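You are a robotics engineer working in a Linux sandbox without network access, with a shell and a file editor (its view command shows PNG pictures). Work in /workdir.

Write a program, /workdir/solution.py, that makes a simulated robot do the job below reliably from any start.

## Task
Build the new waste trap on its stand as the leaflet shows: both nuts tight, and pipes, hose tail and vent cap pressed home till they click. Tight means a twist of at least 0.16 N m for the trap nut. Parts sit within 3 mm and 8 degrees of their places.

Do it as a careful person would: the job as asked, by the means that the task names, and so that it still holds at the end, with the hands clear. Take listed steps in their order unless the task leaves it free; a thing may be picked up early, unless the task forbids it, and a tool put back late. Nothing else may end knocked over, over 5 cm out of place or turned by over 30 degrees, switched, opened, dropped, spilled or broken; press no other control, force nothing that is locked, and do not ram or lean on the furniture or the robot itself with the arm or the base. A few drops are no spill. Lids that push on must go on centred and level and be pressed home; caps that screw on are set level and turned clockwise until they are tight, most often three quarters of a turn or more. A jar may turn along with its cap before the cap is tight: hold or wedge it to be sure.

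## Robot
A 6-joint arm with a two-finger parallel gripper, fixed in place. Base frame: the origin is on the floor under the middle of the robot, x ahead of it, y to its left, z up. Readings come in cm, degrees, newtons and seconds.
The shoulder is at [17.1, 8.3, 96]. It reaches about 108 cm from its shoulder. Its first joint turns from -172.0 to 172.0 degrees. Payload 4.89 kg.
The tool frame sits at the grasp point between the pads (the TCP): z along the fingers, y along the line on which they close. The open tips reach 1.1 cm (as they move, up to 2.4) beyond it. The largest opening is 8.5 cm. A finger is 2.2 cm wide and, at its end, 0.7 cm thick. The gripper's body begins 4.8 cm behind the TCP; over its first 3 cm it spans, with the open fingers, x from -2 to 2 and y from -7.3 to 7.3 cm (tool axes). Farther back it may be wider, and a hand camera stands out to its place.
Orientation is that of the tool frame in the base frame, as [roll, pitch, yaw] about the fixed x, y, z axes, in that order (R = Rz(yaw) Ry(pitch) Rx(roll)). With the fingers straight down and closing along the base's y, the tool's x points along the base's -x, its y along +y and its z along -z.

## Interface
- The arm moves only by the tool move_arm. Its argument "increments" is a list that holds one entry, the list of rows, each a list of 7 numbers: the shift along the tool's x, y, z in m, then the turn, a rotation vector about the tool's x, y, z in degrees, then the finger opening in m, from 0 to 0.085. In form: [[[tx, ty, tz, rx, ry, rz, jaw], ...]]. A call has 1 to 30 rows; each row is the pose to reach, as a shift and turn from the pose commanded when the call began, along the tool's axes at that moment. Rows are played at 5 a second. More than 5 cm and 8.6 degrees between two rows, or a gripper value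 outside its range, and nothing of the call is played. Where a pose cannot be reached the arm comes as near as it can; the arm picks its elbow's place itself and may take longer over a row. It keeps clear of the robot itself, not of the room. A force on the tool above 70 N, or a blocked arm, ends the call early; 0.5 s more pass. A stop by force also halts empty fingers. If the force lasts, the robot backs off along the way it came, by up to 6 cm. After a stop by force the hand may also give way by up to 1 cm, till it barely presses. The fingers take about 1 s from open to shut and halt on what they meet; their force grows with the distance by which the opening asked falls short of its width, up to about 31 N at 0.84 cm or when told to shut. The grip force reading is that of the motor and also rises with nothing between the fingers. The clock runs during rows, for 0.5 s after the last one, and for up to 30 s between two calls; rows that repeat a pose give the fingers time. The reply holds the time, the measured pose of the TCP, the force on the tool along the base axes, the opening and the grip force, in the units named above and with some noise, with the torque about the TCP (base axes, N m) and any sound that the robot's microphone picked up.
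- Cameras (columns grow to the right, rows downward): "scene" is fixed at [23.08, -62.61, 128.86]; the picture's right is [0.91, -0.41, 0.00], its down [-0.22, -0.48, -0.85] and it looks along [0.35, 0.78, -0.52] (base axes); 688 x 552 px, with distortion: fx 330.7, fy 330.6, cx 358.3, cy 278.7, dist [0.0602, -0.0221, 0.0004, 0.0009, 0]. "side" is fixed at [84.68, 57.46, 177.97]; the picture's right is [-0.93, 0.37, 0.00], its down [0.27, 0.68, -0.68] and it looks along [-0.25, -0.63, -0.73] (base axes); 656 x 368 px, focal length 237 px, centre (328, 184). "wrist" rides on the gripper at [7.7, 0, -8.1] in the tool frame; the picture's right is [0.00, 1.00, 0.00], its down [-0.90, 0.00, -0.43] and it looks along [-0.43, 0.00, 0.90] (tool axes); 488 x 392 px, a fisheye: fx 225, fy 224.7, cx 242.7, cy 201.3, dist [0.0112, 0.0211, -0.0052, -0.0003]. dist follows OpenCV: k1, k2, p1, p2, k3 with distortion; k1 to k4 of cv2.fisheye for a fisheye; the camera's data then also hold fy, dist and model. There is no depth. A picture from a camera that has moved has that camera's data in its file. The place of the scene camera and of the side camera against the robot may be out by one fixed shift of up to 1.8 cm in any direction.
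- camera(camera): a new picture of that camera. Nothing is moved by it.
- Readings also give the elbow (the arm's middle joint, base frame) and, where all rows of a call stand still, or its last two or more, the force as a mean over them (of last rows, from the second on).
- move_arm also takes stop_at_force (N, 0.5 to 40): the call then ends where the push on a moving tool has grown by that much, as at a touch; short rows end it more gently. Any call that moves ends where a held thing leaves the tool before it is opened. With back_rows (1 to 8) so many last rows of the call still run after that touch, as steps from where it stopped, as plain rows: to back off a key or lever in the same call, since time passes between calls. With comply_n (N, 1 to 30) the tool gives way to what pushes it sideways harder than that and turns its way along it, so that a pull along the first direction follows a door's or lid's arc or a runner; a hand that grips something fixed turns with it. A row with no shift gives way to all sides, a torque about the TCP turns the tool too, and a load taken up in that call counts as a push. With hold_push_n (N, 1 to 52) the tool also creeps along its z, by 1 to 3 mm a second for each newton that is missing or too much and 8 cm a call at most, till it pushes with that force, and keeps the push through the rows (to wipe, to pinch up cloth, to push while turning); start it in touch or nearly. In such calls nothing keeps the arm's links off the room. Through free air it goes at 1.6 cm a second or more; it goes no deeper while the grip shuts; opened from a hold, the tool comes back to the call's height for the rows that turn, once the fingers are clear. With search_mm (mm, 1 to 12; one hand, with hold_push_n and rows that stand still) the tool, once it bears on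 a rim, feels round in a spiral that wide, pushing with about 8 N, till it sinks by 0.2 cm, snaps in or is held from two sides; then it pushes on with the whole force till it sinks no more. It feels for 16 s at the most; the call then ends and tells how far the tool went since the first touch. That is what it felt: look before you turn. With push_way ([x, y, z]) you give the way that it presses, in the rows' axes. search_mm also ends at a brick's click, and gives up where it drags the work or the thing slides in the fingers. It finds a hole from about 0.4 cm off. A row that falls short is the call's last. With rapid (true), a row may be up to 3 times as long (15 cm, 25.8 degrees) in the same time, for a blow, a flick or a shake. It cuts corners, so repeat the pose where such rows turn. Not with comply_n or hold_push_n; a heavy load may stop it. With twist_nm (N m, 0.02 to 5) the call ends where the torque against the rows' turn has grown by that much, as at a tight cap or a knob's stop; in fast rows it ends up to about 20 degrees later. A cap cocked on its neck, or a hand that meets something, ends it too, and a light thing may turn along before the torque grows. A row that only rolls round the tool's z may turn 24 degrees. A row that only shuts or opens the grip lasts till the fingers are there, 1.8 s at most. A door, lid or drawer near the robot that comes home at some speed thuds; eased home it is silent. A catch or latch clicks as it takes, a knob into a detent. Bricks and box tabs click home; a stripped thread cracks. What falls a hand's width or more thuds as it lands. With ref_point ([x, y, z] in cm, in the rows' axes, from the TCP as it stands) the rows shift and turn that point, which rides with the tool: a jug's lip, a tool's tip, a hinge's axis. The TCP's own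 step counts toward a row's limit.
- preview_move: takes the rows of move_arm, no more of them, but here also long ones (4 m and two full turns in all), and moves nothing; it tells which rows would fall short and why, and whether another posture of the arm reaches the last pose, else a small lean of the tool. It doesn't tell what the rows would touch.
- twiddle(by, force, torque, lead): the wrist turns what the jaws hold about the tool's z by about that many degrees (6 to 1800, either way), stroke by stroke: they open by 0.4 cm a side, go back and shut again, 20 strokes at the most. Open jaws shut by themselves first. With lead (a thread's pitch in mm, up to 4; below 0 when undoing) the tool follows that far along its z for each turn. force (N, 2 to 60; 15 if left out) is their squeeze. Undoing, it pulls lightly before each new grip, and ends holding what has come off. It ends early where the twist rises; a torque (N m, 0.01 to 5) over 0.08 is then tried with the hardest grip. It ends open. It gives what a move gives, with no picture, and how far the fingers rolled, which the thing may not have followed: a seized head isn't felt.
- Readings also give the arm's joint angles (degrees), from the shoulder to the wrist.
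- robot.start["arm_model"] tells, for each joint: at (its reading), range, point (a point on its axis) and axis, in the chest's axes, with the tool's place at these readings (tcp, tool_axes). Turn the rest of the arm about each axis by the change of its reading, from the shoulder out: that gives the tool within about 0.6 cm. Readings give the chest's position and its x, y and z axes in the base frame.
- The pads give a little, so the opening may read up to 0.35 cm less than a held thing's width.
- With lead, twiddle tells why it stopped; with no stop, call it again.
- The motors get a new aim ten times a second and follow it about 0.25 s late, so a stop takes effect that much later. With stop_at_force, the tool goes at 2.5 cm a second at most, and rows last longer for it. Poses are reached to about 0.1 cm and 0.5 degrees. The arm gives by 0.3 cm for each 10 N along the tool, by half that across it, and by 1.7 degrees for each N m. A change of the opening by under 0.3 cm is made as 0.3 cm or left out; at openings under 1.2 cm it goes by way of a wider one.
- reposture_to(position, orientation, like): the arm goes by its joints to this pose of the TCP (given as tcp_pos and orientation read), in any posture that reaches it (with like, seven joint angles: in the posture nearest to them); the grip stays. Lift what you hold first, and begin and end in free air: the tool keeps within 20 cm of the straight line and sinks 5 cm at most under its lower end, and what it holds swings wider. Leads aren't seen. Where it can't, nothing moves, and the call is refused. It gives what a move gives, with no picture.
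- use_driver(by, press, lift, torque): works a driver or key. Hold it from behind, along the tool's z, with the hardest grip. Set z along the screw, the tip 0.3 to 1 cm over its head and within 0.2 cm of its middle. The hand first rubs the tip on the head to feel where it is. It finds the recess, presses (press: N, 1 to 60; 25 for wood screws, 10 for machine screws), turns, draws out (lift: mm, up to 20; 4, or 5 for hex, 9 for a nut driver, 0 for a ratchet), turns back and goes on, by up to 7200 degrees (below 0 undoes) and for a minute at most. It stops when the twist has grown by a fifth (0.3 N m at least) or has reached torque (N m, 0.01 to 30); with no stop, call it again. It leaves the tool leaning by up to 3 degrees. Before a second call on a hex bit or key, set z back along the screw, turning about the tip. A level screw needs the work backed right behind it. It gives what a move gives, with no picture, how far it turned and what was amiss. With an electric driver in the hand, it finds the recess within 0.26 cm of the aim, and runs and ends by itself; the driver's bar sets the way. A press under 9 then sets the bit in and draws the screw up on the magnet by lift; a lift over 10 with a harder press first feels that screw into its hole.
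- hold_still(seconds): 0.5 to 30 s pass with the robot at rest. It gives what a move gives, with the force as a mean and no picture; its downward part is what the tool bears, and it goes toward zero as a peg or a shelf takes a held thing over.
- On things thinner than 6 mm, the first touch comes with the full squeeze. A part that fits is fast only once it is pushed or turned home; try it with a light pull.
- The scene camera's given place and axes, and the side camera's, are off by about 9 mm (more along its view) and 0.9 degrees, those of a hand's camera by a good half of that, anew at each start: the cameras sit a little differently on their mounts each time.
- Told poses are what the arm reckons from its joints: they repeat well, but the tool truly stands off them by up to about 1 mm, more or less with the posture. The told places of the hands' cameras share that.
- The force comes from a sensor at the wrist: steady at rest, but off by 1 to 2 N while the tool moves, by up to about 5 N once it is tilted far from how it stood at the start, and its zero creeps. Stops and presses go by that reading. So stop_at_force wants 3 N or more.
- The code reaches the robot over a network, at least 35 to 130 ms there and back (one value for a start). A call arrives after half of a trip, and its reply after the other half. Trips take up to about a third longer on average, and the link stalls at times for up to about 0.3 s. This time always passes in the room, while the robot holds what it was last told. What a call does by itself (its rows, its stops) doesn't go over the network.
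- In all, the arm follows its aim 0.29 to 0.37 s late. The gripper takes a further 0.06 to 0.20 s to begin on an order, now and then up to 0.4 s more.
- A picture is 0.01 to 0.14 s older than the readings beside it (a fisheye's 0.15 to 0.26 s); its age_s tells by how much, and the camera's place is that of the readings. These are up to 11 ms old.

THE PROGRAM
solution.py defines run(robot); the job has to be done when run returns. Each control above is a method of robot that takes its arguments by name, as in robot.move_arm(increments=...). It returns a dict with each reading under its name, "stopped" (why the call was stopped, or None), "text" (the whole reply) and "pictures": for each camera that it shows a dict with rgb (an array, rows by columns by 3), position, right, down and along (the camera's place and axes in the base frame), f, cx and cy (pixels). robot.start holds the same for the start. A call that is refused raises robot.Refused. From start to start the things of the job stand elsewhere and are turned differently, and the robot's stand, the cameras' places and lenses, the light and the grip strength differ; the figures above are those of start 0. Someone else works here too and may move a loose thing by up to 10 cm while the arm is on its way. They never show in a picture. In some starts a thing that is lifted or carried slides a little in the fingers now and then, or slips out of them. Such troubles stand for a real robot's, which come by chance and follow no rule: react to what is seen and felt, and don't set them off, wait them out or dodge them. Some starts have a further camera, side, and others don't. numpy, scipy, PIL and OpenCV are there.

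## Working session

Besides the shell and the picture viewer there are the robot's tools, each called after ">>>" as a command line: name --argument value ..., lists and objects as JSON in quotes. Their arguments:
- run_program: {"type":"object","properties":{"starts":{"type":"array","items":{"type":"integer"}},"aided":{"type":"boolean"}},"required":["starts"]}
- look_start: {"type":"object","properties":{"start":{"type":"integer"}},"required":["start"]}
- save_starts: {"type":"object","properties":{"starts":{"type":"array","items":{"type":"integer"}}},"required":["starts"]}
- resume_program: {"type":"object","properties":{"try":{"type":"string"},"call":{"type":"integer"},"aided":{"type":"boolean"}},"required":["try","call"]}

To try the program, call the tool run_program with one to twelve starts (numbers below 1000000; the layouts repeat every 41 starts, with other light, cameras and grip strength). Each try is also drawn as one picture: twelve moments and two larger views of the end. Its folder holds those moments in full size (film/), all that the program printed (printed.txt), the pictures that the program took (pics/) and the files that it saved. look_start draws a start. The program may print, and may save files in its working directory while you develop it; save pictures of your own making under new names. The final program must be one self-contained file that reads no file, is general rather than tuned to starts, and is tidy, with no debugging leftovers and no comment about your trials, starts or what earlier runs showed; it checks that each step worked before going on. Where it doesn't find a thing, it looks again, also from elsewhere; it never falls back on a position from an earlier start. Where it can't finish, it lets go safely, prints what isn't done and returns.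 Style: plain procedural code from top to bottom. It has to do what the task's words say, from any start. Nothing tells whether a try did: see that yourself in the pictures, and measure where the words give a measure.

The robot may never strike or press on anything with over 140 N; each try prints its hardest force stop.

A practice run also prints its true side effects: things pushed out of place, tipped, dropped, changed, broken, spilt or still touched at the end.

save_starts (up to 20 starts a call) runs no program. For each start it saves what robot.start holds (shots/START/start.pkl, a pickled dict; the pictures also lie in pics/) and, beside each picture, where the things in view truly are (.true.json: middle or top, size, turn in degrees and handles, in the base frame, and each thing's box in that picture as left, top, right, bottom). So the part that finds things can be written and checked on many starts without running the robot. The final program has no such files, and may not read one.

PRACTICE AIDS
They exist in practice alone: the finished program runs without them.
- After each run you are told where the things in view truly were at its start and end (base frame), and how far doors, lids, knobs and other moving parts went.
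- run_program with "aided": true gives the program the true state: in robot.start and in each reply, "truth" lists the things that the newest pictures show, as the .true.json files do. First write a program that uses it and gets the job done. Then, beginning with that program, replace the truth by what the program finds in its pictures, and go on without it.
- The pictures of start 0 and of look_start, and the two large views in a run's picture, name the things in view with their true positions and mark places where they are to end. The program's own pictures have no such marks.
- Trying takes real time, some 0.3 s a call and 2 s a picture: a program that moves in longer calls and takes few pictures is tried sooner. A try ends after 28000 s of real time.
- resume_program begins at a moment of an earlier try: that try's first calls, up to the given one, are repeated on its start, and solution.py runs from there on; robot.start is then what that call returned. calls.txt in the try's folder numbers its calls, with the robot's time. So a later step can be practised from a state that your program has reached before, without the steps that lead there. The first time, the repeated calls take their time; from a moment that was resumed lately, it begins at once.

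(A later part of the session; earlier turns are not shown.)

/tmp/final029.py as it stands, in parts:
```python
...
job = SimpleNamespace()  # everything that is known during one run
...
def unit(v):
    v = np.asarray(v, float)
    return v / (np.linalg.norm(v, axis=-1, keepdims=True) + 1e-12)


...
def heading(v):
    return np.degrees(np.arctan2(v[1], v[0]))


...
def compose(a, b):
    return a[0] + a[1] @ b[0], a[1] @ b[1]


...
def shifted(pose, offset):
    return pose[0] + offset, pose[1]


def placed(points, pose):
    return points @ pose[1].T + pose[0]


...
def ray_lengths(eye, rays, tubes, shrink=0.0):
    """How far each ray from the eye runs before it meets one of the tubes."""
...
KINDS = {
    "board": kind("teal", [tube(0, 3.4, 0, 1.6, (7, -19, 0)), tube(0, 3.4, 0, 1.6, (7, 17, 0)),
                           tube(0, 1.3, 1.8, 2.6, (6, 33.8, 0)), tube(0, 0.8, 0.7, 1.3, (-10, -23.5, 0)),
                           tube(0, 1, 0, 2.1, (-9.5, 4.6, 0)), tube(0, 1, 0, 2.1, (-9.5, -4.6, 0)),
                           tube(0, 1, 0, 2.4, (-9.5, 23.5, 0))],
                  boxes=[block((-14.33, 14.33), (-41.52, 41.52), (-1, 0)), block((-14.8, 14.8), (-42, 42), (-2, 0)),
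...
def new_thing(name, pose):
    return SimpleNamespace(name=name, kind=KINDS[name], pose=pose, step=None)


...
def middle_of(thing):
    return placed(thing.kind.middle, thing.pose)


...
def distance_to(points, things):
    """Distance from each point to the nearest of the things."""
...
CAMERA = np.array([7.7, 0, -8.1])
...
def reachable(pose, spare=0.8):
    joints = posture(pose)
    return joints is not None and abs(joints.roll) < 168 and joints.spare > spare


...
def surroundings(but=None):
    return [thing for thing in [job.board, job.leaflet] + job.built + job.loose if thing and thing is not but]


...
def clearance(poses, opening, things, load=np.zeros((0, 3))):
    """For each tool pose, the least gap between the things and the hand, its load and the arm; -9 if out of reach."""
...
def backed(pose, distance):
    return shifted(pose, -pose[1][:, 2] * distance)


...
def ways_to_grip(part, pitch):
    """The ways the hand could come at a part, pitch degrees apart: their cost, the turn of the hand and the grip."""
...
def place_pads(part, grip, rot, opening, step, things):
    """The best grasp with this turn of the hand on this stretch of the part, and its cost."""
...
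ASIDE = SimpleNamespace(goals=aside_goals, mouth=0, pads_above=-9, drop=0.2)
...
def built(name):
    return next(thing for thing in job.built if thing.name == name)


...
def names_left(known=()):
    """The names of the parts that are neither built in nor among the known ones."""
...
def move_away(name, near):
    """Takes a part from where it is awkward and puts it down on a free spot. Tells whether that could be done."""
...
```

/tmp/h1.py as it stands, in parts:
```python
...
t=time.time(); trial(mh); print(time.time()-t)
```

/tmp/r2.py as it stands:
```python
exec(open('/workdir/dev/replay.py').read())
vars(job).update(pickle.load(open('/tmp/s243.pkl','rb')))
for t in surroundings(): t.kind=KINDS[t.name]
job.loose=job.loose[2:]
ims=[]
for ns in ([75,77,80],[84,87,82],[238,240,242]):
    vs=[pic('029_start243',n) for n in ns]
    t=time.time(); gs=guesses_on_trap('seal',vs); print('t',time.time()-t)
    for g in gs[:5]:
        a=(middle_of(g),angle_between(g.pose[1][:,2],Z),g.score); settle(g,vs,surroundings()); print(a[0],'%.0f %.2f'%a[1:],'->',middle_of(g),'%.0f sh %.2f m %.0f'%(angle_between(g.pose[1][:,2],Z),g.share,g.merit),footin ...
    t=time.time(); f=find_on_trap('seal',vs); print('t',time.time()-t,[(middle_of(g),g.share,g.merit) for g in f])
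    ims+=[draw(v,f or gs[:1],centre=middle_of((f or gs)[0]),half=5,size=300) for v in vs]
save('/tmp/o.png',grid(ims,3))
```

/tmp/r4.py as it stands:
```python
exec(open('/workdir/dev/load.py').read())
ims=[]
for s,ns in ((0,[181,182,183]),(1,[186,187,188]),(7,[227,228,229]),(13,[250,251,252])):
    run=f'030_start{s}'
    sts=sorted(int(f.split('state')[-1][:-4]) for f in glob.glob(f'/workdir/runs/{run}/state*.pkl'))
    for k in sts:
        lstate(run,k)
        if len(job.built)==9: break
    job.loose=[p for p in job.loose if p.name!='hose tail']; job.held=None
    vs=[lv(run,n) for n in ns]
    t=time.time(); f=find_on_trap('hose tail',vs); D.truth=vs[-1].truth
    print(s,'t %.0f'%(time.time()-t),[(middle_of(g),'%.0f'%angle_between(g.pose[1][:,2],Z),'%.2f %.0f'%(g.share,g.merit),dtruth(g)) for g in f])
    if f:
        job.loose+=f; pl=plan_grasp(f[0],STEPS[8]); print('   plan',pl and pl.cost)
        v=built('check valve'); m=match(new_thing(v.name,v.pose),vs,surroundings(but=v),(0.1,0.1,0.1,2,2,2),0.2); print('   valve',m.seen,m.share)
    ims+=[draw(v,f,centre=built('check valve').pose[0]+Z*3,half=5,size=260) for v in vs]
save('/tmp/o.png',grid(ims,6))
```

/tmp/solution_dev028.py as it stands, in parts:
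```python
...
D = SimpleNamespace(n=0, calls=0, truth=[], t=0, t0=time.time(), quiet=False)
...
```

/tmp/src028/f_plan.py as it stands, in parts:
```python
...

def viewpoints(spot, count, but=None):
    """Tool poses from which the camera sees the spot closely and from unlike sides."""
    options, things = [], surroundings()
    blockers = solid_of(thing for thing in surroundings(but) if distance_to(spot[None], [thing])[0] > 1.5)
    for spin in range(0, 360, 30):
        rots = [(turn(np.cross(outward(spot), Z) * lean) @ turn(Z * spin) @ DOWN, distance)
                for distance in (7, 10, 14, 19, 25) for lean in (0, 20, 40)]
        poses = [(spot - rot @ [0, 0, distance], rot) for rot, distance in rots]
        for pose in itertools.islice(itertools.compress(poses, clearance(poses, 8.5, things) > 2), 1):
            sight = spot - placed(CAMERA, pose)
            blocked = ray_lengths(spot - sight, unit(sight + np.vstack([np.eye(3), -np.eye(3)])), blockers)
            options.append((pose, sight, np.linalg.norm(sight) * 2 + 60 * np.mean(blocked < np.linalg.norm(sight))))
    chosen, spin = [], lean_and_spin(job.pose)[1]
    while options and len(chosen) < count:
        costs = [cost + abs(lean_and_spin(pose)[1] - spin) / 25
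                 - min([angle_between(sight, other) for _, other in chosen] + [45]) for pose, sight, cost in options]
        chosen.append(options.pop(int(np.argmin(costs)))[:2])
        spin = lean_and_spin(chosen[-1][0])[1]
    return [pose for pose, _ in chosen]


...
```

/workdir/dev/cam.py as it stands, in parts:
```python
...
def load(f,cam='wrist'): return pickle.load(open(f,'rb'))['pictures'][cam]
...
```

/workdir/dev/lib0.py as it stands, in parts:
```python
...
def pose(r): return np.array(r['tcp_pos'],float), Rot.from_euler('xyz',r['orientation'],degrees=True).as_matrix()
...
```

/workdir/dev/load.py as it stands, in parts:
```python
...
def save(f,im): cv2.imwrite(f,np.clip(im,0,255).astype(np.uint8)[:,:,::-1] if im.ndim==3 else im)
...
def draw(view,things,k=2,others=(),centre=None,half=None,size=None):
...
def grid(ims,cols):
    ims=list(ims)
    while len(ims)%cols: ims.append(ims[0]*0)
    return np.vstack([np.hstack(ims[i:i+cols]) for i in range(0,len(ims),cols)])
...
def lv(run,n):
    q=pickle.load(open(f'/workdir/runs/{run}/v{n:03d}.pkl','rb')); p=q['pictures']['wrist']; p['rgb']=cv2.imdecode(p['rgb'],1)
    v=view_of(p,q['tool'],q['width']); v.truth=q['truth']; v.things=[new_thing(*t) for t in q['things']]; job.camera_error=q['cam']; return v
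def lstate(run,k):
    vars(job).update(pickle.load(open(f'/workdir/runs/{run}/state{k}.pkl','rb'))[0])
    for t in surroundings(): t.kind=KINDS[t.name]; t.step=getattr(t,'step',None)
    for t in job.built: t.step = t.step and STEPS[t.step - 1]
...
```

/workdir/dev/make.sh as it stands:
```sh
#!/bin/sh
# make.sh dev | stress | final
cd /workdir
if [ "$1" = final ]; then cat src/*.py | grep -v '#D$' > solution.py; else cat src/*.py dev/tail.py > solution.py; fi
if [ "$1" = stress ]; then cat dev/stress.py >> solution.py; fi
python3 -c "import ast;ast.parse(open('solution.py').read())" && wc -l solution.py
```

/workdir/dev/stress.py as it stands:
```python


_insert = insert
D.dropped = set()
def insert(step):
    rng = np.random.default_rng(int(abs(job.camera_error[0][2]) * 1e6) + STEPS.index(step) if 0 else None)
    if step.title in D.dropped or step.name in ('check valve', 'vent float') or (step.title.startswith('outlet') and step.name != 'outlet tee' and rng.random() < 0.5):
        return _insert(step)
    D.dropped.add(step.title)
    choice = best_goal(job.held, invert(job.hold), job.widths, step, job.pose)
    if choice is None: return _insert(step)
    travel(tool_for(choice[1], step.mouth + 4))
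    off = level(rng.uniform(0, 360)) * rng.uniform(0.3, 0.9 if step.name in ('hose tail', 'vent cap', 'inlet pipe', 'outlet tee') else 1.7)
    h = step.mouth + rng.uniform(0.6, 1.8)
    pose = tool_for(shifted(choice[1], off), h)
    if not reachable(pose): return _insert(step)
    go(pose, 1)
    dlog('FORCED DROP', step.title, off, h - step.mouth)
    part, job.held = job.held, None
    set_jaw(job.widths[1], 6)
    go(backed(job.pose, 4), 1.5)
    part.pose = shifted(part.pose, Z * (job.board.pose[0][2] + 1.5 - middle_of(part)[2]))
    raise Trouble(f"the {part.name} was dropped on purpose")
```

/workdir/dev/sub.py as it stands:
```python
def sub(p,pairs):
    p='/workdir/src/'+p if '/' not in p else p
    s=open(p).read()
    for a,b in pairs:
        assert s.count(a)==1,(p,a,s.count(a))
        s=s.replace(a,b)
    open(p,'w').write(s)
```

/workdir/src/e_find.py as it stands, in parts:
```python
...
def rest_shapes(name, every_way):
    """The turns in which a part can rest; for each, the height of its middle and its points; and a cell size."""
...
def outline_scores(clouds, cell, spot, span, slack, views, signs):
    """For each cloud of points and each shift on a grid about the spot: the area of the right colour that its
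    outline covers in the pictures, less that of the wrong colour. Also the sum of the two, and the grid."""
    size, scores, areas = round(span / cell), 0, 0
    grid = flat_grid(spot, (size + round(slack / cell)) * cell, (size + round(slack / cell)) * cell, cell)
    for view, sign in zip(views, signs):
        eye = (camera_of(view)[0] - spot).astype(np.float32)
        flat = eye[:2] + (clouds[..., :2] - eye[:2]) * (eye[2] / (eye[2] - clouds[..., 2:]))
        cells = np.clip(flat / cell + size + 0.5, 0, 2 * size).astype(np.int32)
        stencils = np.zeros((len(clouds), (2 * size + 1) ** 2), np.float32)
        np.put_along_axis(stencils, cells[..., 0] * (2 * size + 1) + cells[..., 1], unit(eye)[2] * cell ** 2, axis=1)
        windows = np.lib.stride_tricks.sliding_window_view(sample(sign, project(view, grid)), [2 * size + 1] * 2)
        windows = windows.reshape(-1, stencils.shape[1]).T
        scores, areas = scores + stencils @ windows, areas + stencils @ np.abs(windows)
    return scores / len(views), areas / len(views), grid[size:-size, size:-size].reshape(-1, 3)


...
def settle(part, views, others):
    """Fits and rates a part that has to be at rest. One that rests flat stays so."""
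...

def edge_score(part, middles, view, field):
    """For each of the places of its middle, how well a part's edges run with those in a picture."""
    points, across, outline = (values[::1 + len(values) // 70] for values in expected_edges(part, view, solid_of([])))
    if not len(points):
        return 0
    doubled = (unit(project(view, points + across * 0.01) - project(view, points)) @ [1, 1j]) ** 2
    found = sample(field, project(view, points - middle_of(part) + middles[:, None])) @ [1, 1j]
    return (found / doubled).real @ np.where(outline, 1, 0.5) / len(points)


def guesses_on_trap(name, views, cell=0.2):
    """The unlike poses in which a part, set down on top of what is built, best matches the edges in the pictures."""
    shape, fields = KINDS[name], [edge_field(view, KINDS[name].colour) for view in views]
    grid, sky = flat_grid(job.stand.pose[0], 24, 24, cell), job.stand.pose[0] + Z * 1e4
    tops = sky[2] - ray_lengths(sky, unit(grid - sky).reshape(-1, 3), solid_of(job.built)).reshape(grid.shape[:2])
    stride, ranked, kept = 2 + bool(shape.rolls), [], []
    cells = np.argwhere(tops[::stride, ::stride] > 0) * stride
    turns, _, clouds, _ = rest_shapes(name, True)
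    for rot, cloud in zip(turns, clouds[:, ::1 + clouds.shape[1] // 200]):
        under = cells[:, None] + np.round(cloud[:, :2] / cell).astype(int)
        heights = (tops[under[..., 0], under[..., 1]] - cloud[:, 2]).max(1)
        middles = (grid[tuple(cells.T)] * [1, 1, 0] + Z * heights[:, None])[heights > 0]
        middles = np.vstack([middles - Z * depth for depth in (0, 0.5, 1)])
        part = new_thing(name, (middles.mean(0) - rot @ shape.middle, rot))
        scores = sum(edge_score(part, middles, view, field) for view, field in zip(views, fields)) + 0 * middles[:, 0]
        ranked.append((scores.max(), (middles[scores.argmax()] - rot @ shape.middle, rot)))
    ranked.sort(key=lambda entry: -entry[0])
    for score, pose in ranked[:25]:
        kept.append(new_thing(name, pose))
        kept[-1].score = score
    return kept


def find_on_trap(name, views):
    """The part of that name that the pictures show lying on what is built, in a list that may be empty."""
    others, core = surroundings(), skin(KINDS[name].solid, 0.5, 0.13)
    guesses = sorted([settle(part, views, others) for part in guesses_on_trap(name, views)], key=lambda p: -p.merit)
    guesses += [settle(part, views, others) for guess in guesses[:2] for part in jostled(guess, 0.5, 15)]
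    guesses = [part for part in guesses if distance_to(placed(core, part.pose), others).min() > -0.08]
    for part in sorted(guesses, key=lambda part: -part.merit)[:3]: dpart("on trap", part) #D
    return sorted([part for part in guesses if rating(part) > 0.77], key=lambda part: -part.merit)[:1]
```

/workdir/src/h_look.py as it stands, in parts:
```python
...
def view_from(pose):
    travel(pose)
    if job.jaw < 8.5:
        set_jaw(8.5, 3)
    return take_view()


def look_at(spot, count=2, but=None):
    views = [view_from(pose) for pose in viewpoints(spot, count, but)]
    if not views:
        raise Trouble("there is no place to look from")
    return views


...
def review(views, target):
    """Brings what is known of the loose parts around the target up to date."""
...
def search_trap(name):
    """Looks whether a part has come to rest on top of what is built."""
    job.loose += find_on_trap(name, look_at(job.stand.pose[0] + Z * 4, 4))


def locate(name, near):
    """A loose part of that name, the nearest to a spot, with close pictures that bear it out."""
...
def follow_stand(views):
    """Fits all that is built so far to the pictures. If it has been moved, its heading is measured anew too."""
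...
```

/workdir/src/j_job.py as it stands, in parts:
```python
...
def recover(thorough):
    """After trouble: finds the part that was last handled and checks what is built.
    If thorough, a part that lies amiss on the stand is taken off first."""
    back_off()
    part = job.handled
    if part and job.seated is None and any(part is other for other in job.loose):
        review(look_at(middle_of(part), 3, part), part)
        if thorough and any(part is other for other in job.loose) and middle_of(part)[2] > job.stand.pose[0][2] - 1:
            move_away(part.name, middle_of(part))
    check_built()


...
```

View /tmp/o.png

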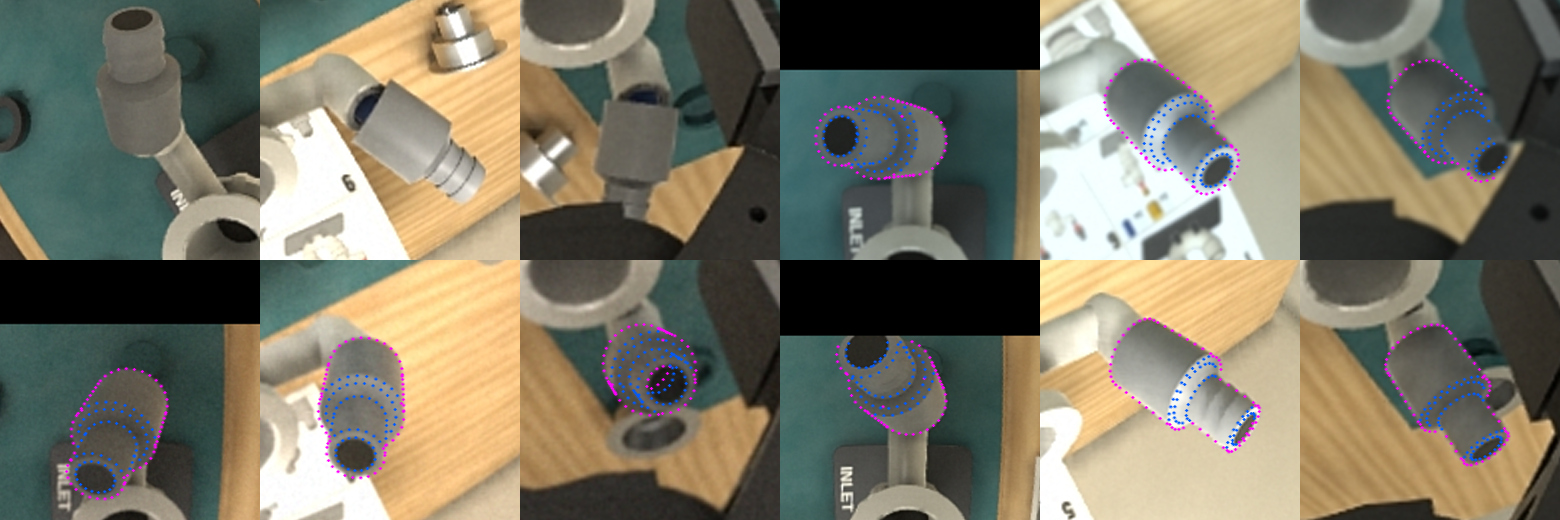

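```bash
cd /workdir && cat > /tmp/r5.py <<'EOF'
exec(open('/workdir/dev/load.py').read())
lstate('030_start4',391); job.held=None
part=[p for p in job.loose if p.name=='inlet pipe'][0]
print(job.leaflet.pose[0],heading(job.leaflet.pose[1][:,0]),job.stand.pose[0],part.pose[0],part.pose[1][:,2],part.pose[1][:,0])
things=surroundings(but=part); near=[t for t in things if distance_to(middle_of(part)[None],[t])[0]<12]
out=[]
for cost,rot,grip in ways_to_grip(part,10):
    op=min(grip[2]+.7,8.5); pads=place_pads(part,grip,rot,op,ASIDE,near)
    if not pads: continue
    tool=compose(part.pose,pads[1])
    if not reachable(tool): continue
    poses=[backed(tool,b) for b in (0,2,4,6)]+[shifted(tool,Z*4)]
    g={t.name:clearance(poses,op,[t]) for t in things if t.name in('leaflet','stand','board','nut')}
    w=clearance(poses,op,things); out.append((w.min(),cost,grip[2],tool[1][:,2],tool[1][:,0],w,{k:round(v.min(),2) for k,v in g.items()}))
out.sort(key=lambda o:-o[0])
for o in out[:6]: print(*o)
vs=[lv('030_start4',n) for n in (112,113,110)]
save('/tmp/o.png',grid([draw(v,[part],k=1) for v in vs],3))
EOF
python3 /tmp/r5.py
```

```text
[81.81 11.29 73.81] 1.544885945575389 [68.14  6.08 85.91] [79.86  3.01 75.74] [-0.05  0.99  0.09] [-0.99 -0.07  0.15]
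```

View /tmp/o.png

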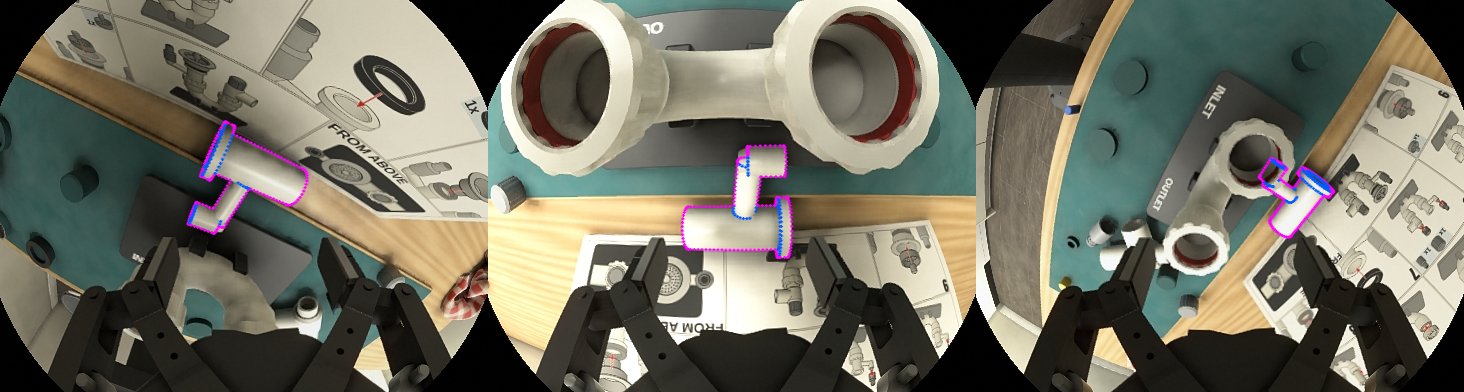

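```bash
cd /workdir && grep -n -A12 '^def recover' src/j_job.py | head -16; cat > /tmp/e2.py <<'EOF'
exec(open('/workdir/dev/sub.py').read())
sub('e_find.py',[
("(eye[2] / (eye[2] - clouds[..., 2:]))","(eye[2] / np.maximum(eye[2] - clouds[..., 2:], 0.1))"),
("""    stride, ranked, kept = 2 + bool(shape.rolls), [], []
    cells = np.argwhere(tops[::stride, ::stride] > 0) * stride
    turns, _, clouds, _ = rest_shapes(name, True)
""","""    stride, overhang = (3, 1) if shape.rolls else (2, 17)
    cells = np.argwhere(cv2.dilate(np.uint8(tops > 0), np.ones((overhang, overhang)))[::stride, ::stride]) * stride
    (turns, _, clouds, _), guesses = rest_shapes(name, True), []
"""),
("""        middles = (grid[tuple(cells.T)] * [1, 1, 0] + Z * heights[:, None])[heights > 0]
        middles = np.vstack([middles - Z * depth for depth in (0, 0.5, 1)])
        part = new_thing(name, (middles.mean(0) - rot @ shape.middle, rot))
        scores = sum(edge_score(part, middles, view, field) for view, field in zip(views, fields)) + 0 * middles[:, 0]
        ranked.append((scores.max(), (middles[scores.argmax()] - rot @ shape.middle, rot)))
    ranked.sort(key=lambda entry: -entry[0])
    for score, pose in ranked[:25]:
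        kept.append(new_thing(name, pose))
        kept[-1].score = score
    return kept
""","""        middles = (grid[tuple(cells.T)] * [1, 1, 0] + Z * heights[:, None])[heights > 0]
        middles = np.vstack([middles - Z * depth for depth in (0, 0.5, 1)])
        part = new_thing(name, (middles.mean(0) - rot @ shape.middle, rot))
        scores = sum(edge_scores(part, middles, view, field) for view, field in zip(views, fields))
        part.pose, part.score = (middles[scores.argmax()] - rot @ shape.middle, rot), scores.max()
        guesses.append(part)
    return sorted(guesses, key=lambda part: -part.score)[:25]
"""),
("def edge_score(part,","def edge_scores(part,"),
("    if not len(points):\n        return 0\n    doubled","    if not len(points):\n        return np.zeros(len(middles))\n    doubled"),
('"""The unlike poses in which a part, set down','"""The poses in which a part, set down'),
("""    guesses = sorted([settle(part, views, others) for part in guesses_on_trap(name, views)], key=lambda p: -p.merit)
""","""    guesses = [settle(part, views, others) for part in guesses_on_trap(name, views)]
    guesses.sort(key=lambda part: -part.merit)
"""),
])
sub('f_plan.py',[
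('''def viewpoints(spot, count, but=None):
    """Tool poses from which the camera sees the spot closely and from unlike sides."""''',
'''def viewpoints(spot, count, but=None, berth=0.0):
    """Tool poses from which the camera sees the spot closely and from unlike sides.
    Where it can, the hand keeps a further berth from everything."""'''),
("""        for pose in itertools.islice(itertools.compress(poses, clearance(poses, 8.5, things) > 2), 1):
            sight = spot - placed(CAMERA, pose)
            blocked = ray_lengths(spot - sight, unit(sight + np.vstack([np.eye(3), -np.eye(3)])), blockers)
            options.append((pose, sight, np.linalg.norm(sight) * 2 + 60 * np.mean(blocked < np.linalg.norm(sight))))
""","""        lacks = np.maximum(2 + berth - clearance(poses, 8.5, things), 0)
        if lacks.min() <= berth:
            pose = poses[lacks.argmin()]
            sight = spot - placed(CAMERA, pose)
            blocked = ray_lengths(spot - sight, unit(sight + np.vstack([np.eye(3), -np.eye(3)])), blockers)
            cost = np.linalg.norm(sight) * 2 + 60 * np.mean(blocked < np.linalg.norm(sight)) + 10 * lacks.min()
            options.append((pose, sight, cost))
"""),
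])
sub('h_look.py',[
("""def look_at(spot, count=2, but=None):
    views = [view_from(pose) for pose in viewpoints(spot, count, but)]
""",'''def look_at(spot, count=2, but=None, stray=None):
    """Close pictures of a spot. If a stray part of that name may be anywhere around, the hand leaves room for it."""
    views = [view_from(pose) for pose in viewpoints(spot, count, but, 0.6 * KINDS[stray].size if stray else 0)]
'''),
("""    job.loose += find_on_trap(name, look_at(job.stand.pose[0] + Z * 4, 4))
""","""    views = look_at(job.stand.pose[0] + Z * 4, 4, stray=name)
    follow_stand(views)
    job.loose += find_on_trap(name, views)
"""),
])
sub('j_job.py',[
("""    if part and job.seated is None and any(part is other for other in job.loose):
        review(look_at(middle_of(part), 3, part), part)
        if thorough and any(part is other for other in job.loose) and middle_of(part)[2] > job.stand.pose[0][2] - 1:
            move_away(part.name, middle_of(part))
""","""    if part and job.seated is None:
        if any(part is other for other in job.loose):
            review(look_at(middle_of(part), 3, part, stray=part.name), part)
        if part.name in names_left(job.loose):
            part = job.handled = locate(part.name, middle_of(part))[0]
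        if thorough and any(part is other for other in job.loose) and middle_of(part)[2] > job.stand.pose[0][2] - 1:
            move_away(part.name, middle_of(part))
"""),
('''"""After trouble: finds the part that was last handled and checks what is built.
''','''"""After trouble: finds the part that was last handled and only then checks what is built, which it might hide.
'''),
])
EOF
python3 /tmp/e2.py && python3 /tmp/r4.py && python3 /tmp/r2.py | grep '\[(array'; cat > /tmp/r6.py <<'EOF'
exec(open('/workdir/dev/load.py').read())
for run,k in (('030_start13',702),('030_start4',391),('030_start0',692)):
    lstate(run,k); job.held=None
    for name in ('check valve','seal','bowl','outlet tee'):
        for spot in (job.stand.pose[0]+Z*4, job.stand.pose[0]*[1,1,0]+[-1,3,76.5], job.stand.pose[0]*[1,1,0]+[-12,20,76.5]):
            ps=viewpoints(spot,3,None,0.6*KINDS[name].size)
            print(run[4:],name[:6],spot.round(0),[int(np.linalg.norm(placed(CAMERA,p)-spot)) for p in ps],clearance(ps,8.5,surroundings()).round(0), end=' | ')
        print()
EOF
python3 /tmp/r6.py | cut -c1-260
```

```text
228:def recover(thorough):
229-    """After trouble: finds the part that was last handled and checks what is built.
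230-    If thorough, a part that lies amiss on the stand is taken off first."""
231-    back_off()
232-    part = job.handled
233-    if part and job.seated is None and any(part is other for other in job.loose):
234-        review(look_at(middle_of(part), 3, part), part)
235-        if thorough and any(part is other for other in job.loose) and middle_of(part)[2] > job.stand.pose[0][2] - 1:
236-            move_away(part.name, middle_of(part))
237-    check_built()
238-
239-
240-def build():
0 t 8 [(array([74.37, 13.04, 93.1 ]), '42', '0.91 25', 'ERR [-0.03 -0.06 -0.1 ] tilt 41 yaw -172.0')]
   plan 0.32880509483333464
   valve 7 0.8946410239158509
1 t 7 [(array([72.36, 21.3 , 93.01]), '25', '0.82 30', 'ERR [ 0.06 -0.1  -0.09] tilt 24 yaw -69.0')]
   plan 0.34565863557532683
   valve 2 0.0
7 t 7 [(array([82.6 , 14.88, 93.15]), '42', '0.83 24', 'ERR [ 0.1  -0.22 -0.05] tilt 42 yaw 162.0')]
   plan 0.3407196754357354
   valve 9 0.18018720745384254
13 t 7 [(array([87.56, 22.06, 93.04]), '17', '0.92 43', 'ERR [-0.04 -0.04 -0.16] tilt 17 yaw 173.0')]
   plan 0.24252589737309135
   valve 3 0.0
t 6.564506769180298 [(array([83.75,  5.31, 86.38]), np.float64(0.8715183112941647), np.float64(35.40223248941069))]
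t 5.716331958770752 [(array([83.75,  5.31, 86.43]), np.float64(0.885419450397623), np.float64(33.665955863342546))]
t 5.569931268692017 [(array([83.6 ,  5.49, 86.28]), np.float64(0.90095969069176), np.float64(41.56637323339563))]
start13 check  [88. 11. 90.] [16, 16, 16] [4. 4. 4.] | start13 check  [87. 14. 76.] [23, 23, 23] [4. 4. 4.] | start13 check  [76. 31. 76.] [16, 16, 16] [6. 6. 5.] | 
start13 seal [88. 11. 90.] [19, 19, 19] [7. 7. 7.] | start13 seal [87. 14. 76.] [28, 28, 28] [8. 9. 7.] | start13 seal [76. 31. 76.] [16, 16, 19] [6. 6. 8.] | 
start13 bowl [88. 11. 90.] [23, 23, 23] [11. 11. 11.] | start13 bowl [87. 14. 76.] [33, 33, 33] [12. 12.  9.] | start13 bowl [76. 31. 76.] [23, 23, 23] [11. 11. 10.] | 
start13 outlet [88. 11. 90.] [23, 23, 23] [11. 11. 11.] | start13 outlet [87. 14. 76.] [33, 33, 33] [13. 14. 12.] | start13 outlet [76. 31. 76.] [23, 23, 23] [11. 11. 12.] | 
start4 check  [68.  6. 90.] [16, 16, 16] [9. 9. 9.] | start4 check  [67.  9. 76.] [23, 23, 23] [4. 4. 4.] | start4 check  [56. 26. 76.] [16, 16, 16] [6. 6. 6.] | 
start4 seal [68.  6. 90.] [16, 16, 16] [9. 9. 9.] | start4 seal [67.  9. 76.] [28, 28, 28] [8. 8. 8.] | start4 seal [56. 26. 76.] [16, 16, 16] [6. 6. 6.] | 
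start4 bowl [68.  6. 90.] [16, 16, 19] [ 9.  9. 12.] | start4 bowl [67.  9. 76.] [33, 33, 33] [14. 14. 14.] | start4 bowl [56. 26. 76.] [23, 23, 23] [12. 12. 12.] | 
start4 outlet [68.  6. 90.] [19, 19, 19] [12. 12. 12.] | start4 outlet [67.  9. 76.] [33, 33, 33] [14. 14. 14.] | start4 outlet [56. 26. 76.] [23, 23, 23] [12. 12. 12.] | 
start0 check  [73.  1. 90.] [16, 16, 19] [5. 4. 5.] | start0 check  [72.  4. 76.] [23, 23, 23] [4. 4. 4.] | start0 check  [61. 21. 76.] [16, 16, 16] [6. 6. 6.] | 
start0 seal [73.  1. 90.] [19, 19, 23] [6. 6. 9.] | start0 seal [72.  4. 76.] [28, 28, 28] [7. 6. 9.] | start0 seal [61. 21. 76.] [16, 19, 19] [6. 6. 6.] | 
start0 bowl [73.  1. 90.] [23, 28, 23] [ 9. 13.  9.] | start0 bowl [72.  4. 76.] [33, 33, 33] [12. 12. 14.] | start0 bowl [61. 21. 76.] [23, 23, 23] [11. 11. 12.] | 
start0 outlet [73.  1. 90.] [23, 28, 23] [10. 13. 10.] | start0 outlet [72.  4. 76.] [33, 33, 33] [12. 12. 14.] | start0 outlet [61. 21. 76.] [23, 23, 23] [11. 11. 12.] | /workdir/src/e_find.py:354: RuntimeWarning: invalid value encountered in multiply
  middles = (grid[tuple(cells.T)] * [1, 1, 0] + Z * heights[:, None])[heights > 0]
/workdir/src/e_find.py:354: RuntimeWarning: invalid value encountered in multiply
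  middles = (grid[tuple(cells.T)] * [1, 1, 0] + Z * heights[:, None])[heights > 0]
```

```bash
cd /workdir && cat > /tmp/e3.py <<'EOF'
exec(open('/workdir/dev/sub.py').read())
sub('e_find.py',[("(grid[tuple(cells.T)] * [1, 1, 0] + Z * heights[:, None])[heights > 0]","np.column_stack([grid[tuple(cells.T)][:, :2], heights])[heights > 0]")])
s=open('/workdir/dev/stress.py').read()
a=s.index("    rng = "); b=s.index("        return _insert(step)\n")
s=s[:a]+"""    rng = np.random.default_rng()
    x, y = job.board.pose[0][:2]
    late = ['hose tail', 'vent cap', 'gasket', 'bowl', 'strainer']
    names = late if 65 < x < 70 else late[1:] if x < 65 else late[2:] if y < 3 else late[3:]
    if step.title in D.dropped or step.name not in names:
"""+s[b:]
s=s.replace("rng.uniform(0.3, 0.9 if step.name in ('hose tail', 'vent cap', 'inlet pipe', 'outlet tee') else 1.7)","rng.uniform(0.25, 0.6 if step.name in ('hose tail', 'vent cap') else 1.2)").replace("rng.uniform(0.6, 1.8)","rng.uniform(0.5, 1.4)")
s+='''
_search_bench = search_bench
def search_bench(*a):
    if job.searches > 3: raise RuntimeError('stress test: part lost')
    _search_bench(*a)
'''
open('/workdir/dev/stress.py','w').write(s)
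EOF
python3 /tmp/e3.py && python3 /tmp/r4.py | grep -c ERR && cat dev/stress.py | head -16 && sh dev/make.sh stress
```

```text
4


_insert = insert
D.dropped = set()
def insert(step):
    rng = np.random.default_rng()
    x, y = job.board.pose[0][:2]
    late = ['hose tail', 'vent cap', 'gasket', 'bowl', 'strainer']
    names = late if 65 < x < 70 else late[1:] if x < 65 else late[2:] if y < 3 else late[3:]
    if step.title in D.dropped or step.name not in names:
        return _insert(step)
    D.dropped.add(step.title)
    choice = best_goal(job.held, invert(job.hold), job.widths, step, job.pose)
    if choice is None: return _insert(step)
    travel(tool_for(choice[1], step.mouth + 4))
    off = level(rng.uniform(0, 360)) * rng.uniform(0.25, 0.6 if step.name in ('hose tail', 'vent cap') else 1.2)
2053 solution.py
```

>>> run_program --starts '[0,1,4,12,26]' --aided true

```text
start 0: the program ran to its end; ended at 1639 s after 864 calls; force stops 0; side effects: none; picture: runs/031_start0/film.png
truly, at the start (base frame, cm): red seal middle [58.1, 5.6, 76.5], turned -90.0 degrees; red seal middle [58.1, -3.6, 76.5], turned -90.0 degrees; waste gasket middle [58.1, 24.5, 76.5], turned -90.0 degrees; waste bowl middle [86.7, 32.0, 76.5], turned 82.0 degrees; basket strainer middle [67.6, 36.5, 77.0], turned 170.0 degrees; blue check valve middle [81.0, -38.6, 76.4], turned -13.0 degrees; yellow vent float middle [80.6, -15.4, 76.3], turned -79.0 degrees; trap nut middle [56.1, 15.9, 76.1], turned 111.0 degrees; trap nut middle [56.0, -14.2, 76.1], turned -112.0 degrees; inlet pipe middle [70.6, 21.1, 76.8], turned 178.0 degrees; hose tail middle [68.2, -12.4, 76.5], turned -4.0 degrees; outlet tee middle [57.1, -32.5, 77.1], turned -127.0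 degrees; vent cap middle [53.9, -23.1, 76.6], turned 174.0 degrees
truly, at the end (base frame, cm): red seal middle [73.1, 5.7, 86.1], turned -88.0 degrees; red seal middle [73.1, -3.5, 86.1], turned -90.0 degrees; waste gasket middle [73.2, 5.6, 92.3], turned -88.0 degrees; waste bowl middle [73.2, 5.6, 92.8], turned 114.0 degrees; basket strainer middle [73.2, 5.6, 94.9], turned 173.0 degrees; trap nut middle [73.1, 5.7, 86.0], turned 118.0 degrees; trap nut middle [73.1, -3.5, 86.0], turned -102.0 degrees; inlet pipe middle [73.1, 8.0, 87.6], turned -90.0 degrees; hose tail middle [73.2, 11.9, 92.6], turned 140.0 degrees; outlet tee middle [73.2, -5.1, 88.6], turned -89.0 degrees; vent cap middle [73.1, -3.6, 94.1], turned 169.0 degrees; trap bend stand middle [73.1, 1.1, 80.6], turned -90.0 degrees; teal work board middle [67.6, 1.0, 76.2], turned -90.0 degrees; waste trap leaflet middle [95.6, -4.5, 87.3], turned -88.0 degrees
Trying again: the hose tail was dropped on purpose.
Trying again: the vent cap was dropped on purpose.
Trying again: the gasket was dropped on purpose.
Trying again: the bowl was dropped on purpose.
Trying again: the strainer was dropped on purpose.
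The trap is built.

start 1: the program ran to its end; ended at 1694 s after 861 calls; force stops 0; side effects: none; picture: runs/031_start1/film.png
truly, at the start (base frame, cm): red seal middle [58.1, 15.6, 76.5], turned -90.0 degrees; red seal middle [58.1, 6.4, 76.5], turned -90.0 degrees; waste gasket middle [58.1, 34.5, 76.5], turned -90.0 degrees; waste bowl middle [59.7, 45.6, 77.4], turned -142.0 degrees; basket strainer middle [54.4, 23.7, 77.0], turned -9.0 degrees; blue check valve middle [64.9, 10.0, 76.4], turned -64.0 degrees; yellow vent float middle [74.3, -20.0, 76.3], turned -70.0 degrees; trap nut middle [83.4, 43.3, 75.8], turned -169.0 degrees; trap nut middle [82.4, -18.2, 76.1], turned -67.0 degrees; inlet pipe middle [72.5, 27.4, 76.8], turned -108.0 degrees; hose tail middle [67.4, -12.4, 76.5], turned 25.0 degrees; outlet tee middle [67.3, -5.2, 77.1], turned 7.0 degrees; vent cap middle [65.0, -24.7, 76.6], turned -171.0 degrees; trap bend stand middle [73.1, 11.0, 80.6], turned -90.0 degrees; teal work board middle [67.6, 11.0, 76.2], turned -90.0 degrees; waste trap leaflet middle [97.6, 14.1, 87.3], turned -85.0 degrees
truly, at the end (base frame, cm): red seal middle [73.1, 15.6, 86.1], turned -91.0 degrees; red seal middle [73.1, 6.4, 86.1], turned -91.0 degrees; waste gasket middle [73.2, 15.6, 92.3], turned -100.0 degrees; waste bowl middle [73.2, 15.6, 92.8], turned -135.0 degrees; basket strainer middle [73.2, 15.5, 94.9], turned 5.0 degrees; blue check valve middle [73.2, 21.9, 91.0], turned -63.0 degrees; yellow vent float middle [73.1, 6.4, 93.7], turned -75.0 degrees; trap nut middle [73.1, 15.6, 86.0], turned -159.0 degrees; trap nut middle [73.1, 6.4, 86.0], turned -55.0 degrees; inlet pipe middle [73.2, 18.0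, 87.6], turned -90.0 degrees; hose tail middle [73.2, 21.8, 92.6], turned -48.0 degrees; outlet tee middle [73.1, 4.9, 88.6], turned -91.0 degrees; vent cap middle [73.1, 6.4, 94.1], turned -166.0 degrees; trap bend stand middle [73.1, 11.0, 80.6], turned -90.0 degrees; teal work board middle [67.6, 11.0, 76.2], turned -90.0 degrees
Trying again: the hose tail was dropped on purpose.
Trying again: the vent cap was dropped on purpose.
Trying again: the gasket was dropped on purpose.
Trying again: the bowl was dropped on purpose.
Trying again: the strainer was dropped on purpose.
The trap is built.

start 4: the program ran to its end; ended at 1732 s after 864 calls; force stops 0; side effects: none; picture: runs/031_start4/film.png
truly, at the start (base frame, cm): red seal middle [53.1, 10.6, 76.5], turned -90.0 degrees; red seal middle [53.1, 1.4, 76.5], turned -90.0 degrees; waste gasket middle [53.1, 29.5, 76.5], turned -90.0 degrees; waste bowl middle [63.1, 40.7, 77.4], turned 23.0 degrees; basket strainer middle [52.2, 40.0, 77.0], turned -164.0 degrees; blue check valve middle [47.1, 3.8, 75.4], turned 163.0 degrees; yellow vent float middle [52.7, -28.9, 76.3], turned 116.0 degrees; trap nut middle [54.6, 18.9, 76.1], turned -50.0 degrees; trap nut middle [47.6, -14.7, 76.0], turned -31.0 degrees; inlet pipe middle [63.3, 30.7, 76.8], turned -175.0 degrees; hose tail middle [56.9, -11.6, 76.5], turned -111.0 degrees; outlet tee middle [62.6, -10.3, 77.1], turned 129.0 degrees; vent cap middle [75.9, -18.5, 76.6], turned 144.0 degrees; trap bend stand middle [68.1, 6.0, 80.6], turned -90.0 degrees; teal work board middle [62.6, 6.0, 76.2], turned -90.0 degrees
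truly, at the end (base frame, cm): red seal middle [68.2, 10.7, 86.1], turned -89.0 degrees; red seal middle [68.2, 1.4, 86.1], turned -90.0 degrees; waste gasket middle [68.1, 10.7, 92.3], turned -90.0 degrees; waste bowl middle [68.1, 10.6, 92.8], turned -135.0 degrees; basket strainer middle [68.2, 10.6, 94.9], turned -162.0 degrees; yellow vent float middle [68.2, 1.5, 93.7], turned 115.0 degrees; trap nut middle [68.1, 10.6, 86.0], turned -44.0 degrees; trap nut middle [68.2, 1.4, 86.0], turned -24.0 degrees; inlet pipe middle [68.1, 13.0, 87.6], turned -90.0 degrees; hose tail middle [68.1, 16.8, 92.6], turned 64.0 degrees; outlet tee middle [68.2, -0.1, 88.6], turned -91.0 degrees; vent cap middle [68.2, 1.4, 94.1], turned 148.0 degrees; trap bend stand middle [68.2, 6.0, 80.6], turned -90.0 degrees; teal work board middle [62.6, 6.0, 76.2], turned -90.0 degrees
Trying again: the vent cap was dropped on purpose.
Trying again: the gasket was dropped on purpose.
Trying again: the bowl was dropped on purpose.
Trying again: the bowl slipped out of the fingers.
Trying again: the bowl slipped out of the fingers.
Trying again: the strainer was dropped on purpose.
The trap is built.

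start 12: the program crashed; ended at 1650 s after 832 calls; force stops 0; side effects: trap strainer on the floor; picture: runs/031_start12/film.png
truly, at the start (base frame, cm): red seal middle [68.1, 5.6, 76.5], turned -90.0 degrees; red seal middle [68.1, -3.6, 76.5], turned -90.0 degrees; waste gasket middle [68.1, 24.5, 76.5], turned -90.0 degrees; waste bowl middle [69.8, 35.7, 77.4], turned 105.0 degrees; basket strainer middle [62.3, 15.5, 76.8], turned 106.0 degrees; blue check valve middle [93.8, -22.2, 74.6], turned -89.0 degrees; yellow vent float middle [78.3, -19.2, 76.3], turned 84.0 degrees; trap nut middle [74.6, 16.6, 76.1], turned 72.0 degrees; trap nut middle [65.1, -11.7, 76.1], turned -19.0 degrees; inlet pipe middle [91.6, 18.8, 76.6], turned 98.0 degrees; hose tail middle [73.9, -2.0, 76.5], turned 178.0 degrees; outlet tee middle [84.6, -19.6, 80.4], turned -90.0 degrees; vent cap middle [76.0, -25.6, 76.6], turned 176.0 degrees
truly, at the end (base frame, cm): red seal middle [83.1, 5.6, 86.1], turned -87.0 degrees; red seal middle [83.1, -3.6, 86.1], turned -90.0 degrees; waste gasket middle [83.2, 5.6, 92.3], turned -95.0 degrees; waste bowl middle [83.1, 5.6, 92.8], turned 112.0 degrees; basket strainer middle [23.3, 52.5, 1.9], turned 73.0 degrees; yellow vent float middle [83.1, -3.6, 93.7], turned 84.0 degrees; trap nut middle [83.1, 5.6, 86.0], turned 76.0 degrees; trap nut middle [83.1, -3.6, 86.0], turned -3.0 degrees; inlet pipe middle [83.1, 7.9, 87.6], turned -90.0 degrees; hose tail middle [83.1, 11.8, 92.6], turned -68.0 degrees; outlet tee middle [83.1, -5.2, 88.6], turned -90.0 degrees; vent cap middle [83.1, -3.6, 94.1], turned 176.0 degrees; teal work board middle [77.6, 1.0, 76.2], turned -90.0 degrees; trap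 bend stand middle [83.1, 1.0, 80.6], turned -90.0 degrees; waste trap leaflet middle [105.8, 1.0, 87.3], turned -90.0 degrees
Trying again: the check valve slipped out of the fingers.
Trying again: the gasket was dropped on purpose.
Trying again: the bowl was dropped on purpose.
Trying again: the strainer slipped out of the fingers.
Trying again: no strainer can be found.
Traceback (most recent call last):
  File "solution.py", line 1965, in run
    build()
    ~~~~~^^
  File "solution.py", line 1928, in build
    recover(troubles > 1)
    ~~~~~~~^^^^^^^^^^^^^^
  File "solution.py", line 1917, in recover
    part = job.handled = locate(part.name, middle_of(part))[0]
                         ~~~~~~^^^^^^^^^^^^^^^^^^^^^^^^^^^^
  File "solution.py", line 1437, in locate
    search_bench(name, near, ruled_out)
    ~~~~~~~~~~~~^^^^^^^^^^^^^^^^^^^^^^^
  File "solution.py", line 2052, in search_bench
    if job.searches > 3: raise RuntimeError('stress test: part lost')
                         ^^^^^^^^^^^^^^^^^^^^^^^^^^^^^^^^^^^^^^^^^^^^
RuntimeError: stress test: part lost

start 26: the program crashed; ended at 1513 s after 774 calls; force stops 0; side effects: none; picture: runs/031_start26/film.png
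truly, at the start (base frame, cm): red seal middle [68.1, 0.6, 76.5], turned -90.0 degrees; red seal middle [68.1, -8.6, 76.5], turned -90.0 degrees; waste gasket middle [68.1, 19.5, 76.5], turned -90.0 degrees; waste bowl middle [88.8, 29.5, 77.4], turned 33.0 degrees; basket strainer middle [69.7, 26.5, 77.0], turned 93.0 degrees; blue check valve middle [72.7, -9.2, 76.4], turned 69.0 degrees; yellow vent float middle [71.9, -37.0, 76.3], turned 17.0 degrees; trap nut middle [68.3, 9.3, 76.1], turned -102.0 degrees; trap nut middle [65.2, -19.3, 76.1], turned 154.0 degrees; inlet pipe middle [88.8, 14.0, 77.9], turned 145.0 degrees; hose tail middle [74.9, -21.6, 76.5], turned 101.0 degrees; outlet tee middle [83.9, -35.7, 77.1], turned -180.0 degrees; vent cap middle [66.7, -42.2, 76.6], turned -23.0 degrees; teal work board middle [77.6, -4.0, 76.2], turned -90.0 degrees; trap bend stand middle [83.1, -4.0, 80.6], turned -90.0 degrees
truly, at the end (base frame, cm): waste gasket middle [83.1, 0.7, 92.3], turned -104.0 degrees; waste bowl middle [83.1, 0.6, 92.8], turned -6.0 degrees; basket strainer middle [82.8, 1.3, 95.7], turned 63.0 degrees; trap nut middle [83.1, 0.6, 86.0], turned -95.0 degrees; trap nut middle [83.1, -8.6, 86.0], turned 146.0 degrees; inlet pipe middle [83.2, 3.0, 87.6], turned -91.0 degrees; hose tail middle [83.2, 6.8, 92.6], turned 138.0 degrees; outlet tee middle [83.2, -10.1, 88.6], turned -89.0 degrees; vent cap middle [83.1, -8.6, 94.1], turned -23.0 degrees; trap bend stand middle [83.1, -4.0, 80.6], turned -90.0 degrees; teal work board middle [77.6, -4.0, 76.2], turned -90.0 degrees; waste trap leaflet middle [106.9, -11.2, 87.3], turned -93.0 degrees
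Trying again: the gasket was dropped on purpose.
Trying again: the bowl was dropped on purpose.
Trying again: the strainer was dropped on purpose.
Trying again: no strainer can be found.
Traceback (most recent call last):
  File "solution.py", line 1965, in run
    build()
    ~~~~~^^
  File "solution.py", line 1934, in build
    fit_part(steps_left()[0])
    ~~~~~~~~^^^^^^^^^^^^^^^^^
  File "solution.py", line 1885, in fit_part
    fetch(step)
    ~~~~~^^^^^^
  File "solution.py", line 1605, in fetch
    part, views = locate(step.name, near)
                  ~~~~~~^^^^^^^^^^^^^^^^^
  File "solution.py", line 1437, in locate
    search_bench(name, near, ruled_out)
    ~~~~~~~~~~~~^^^^^^^^^^^^^^^^^^^^^^^
  File "solution.py", line 2052, in search_bench
    if job.searches > 3: raise RuntimeError('stress test: part lost')
                         ^^^^^^^^^^^^^^^^^^^^^^^^^^^^^^^^^^^^^^^^^^^^
RuntimeError: stress test: part lost
```

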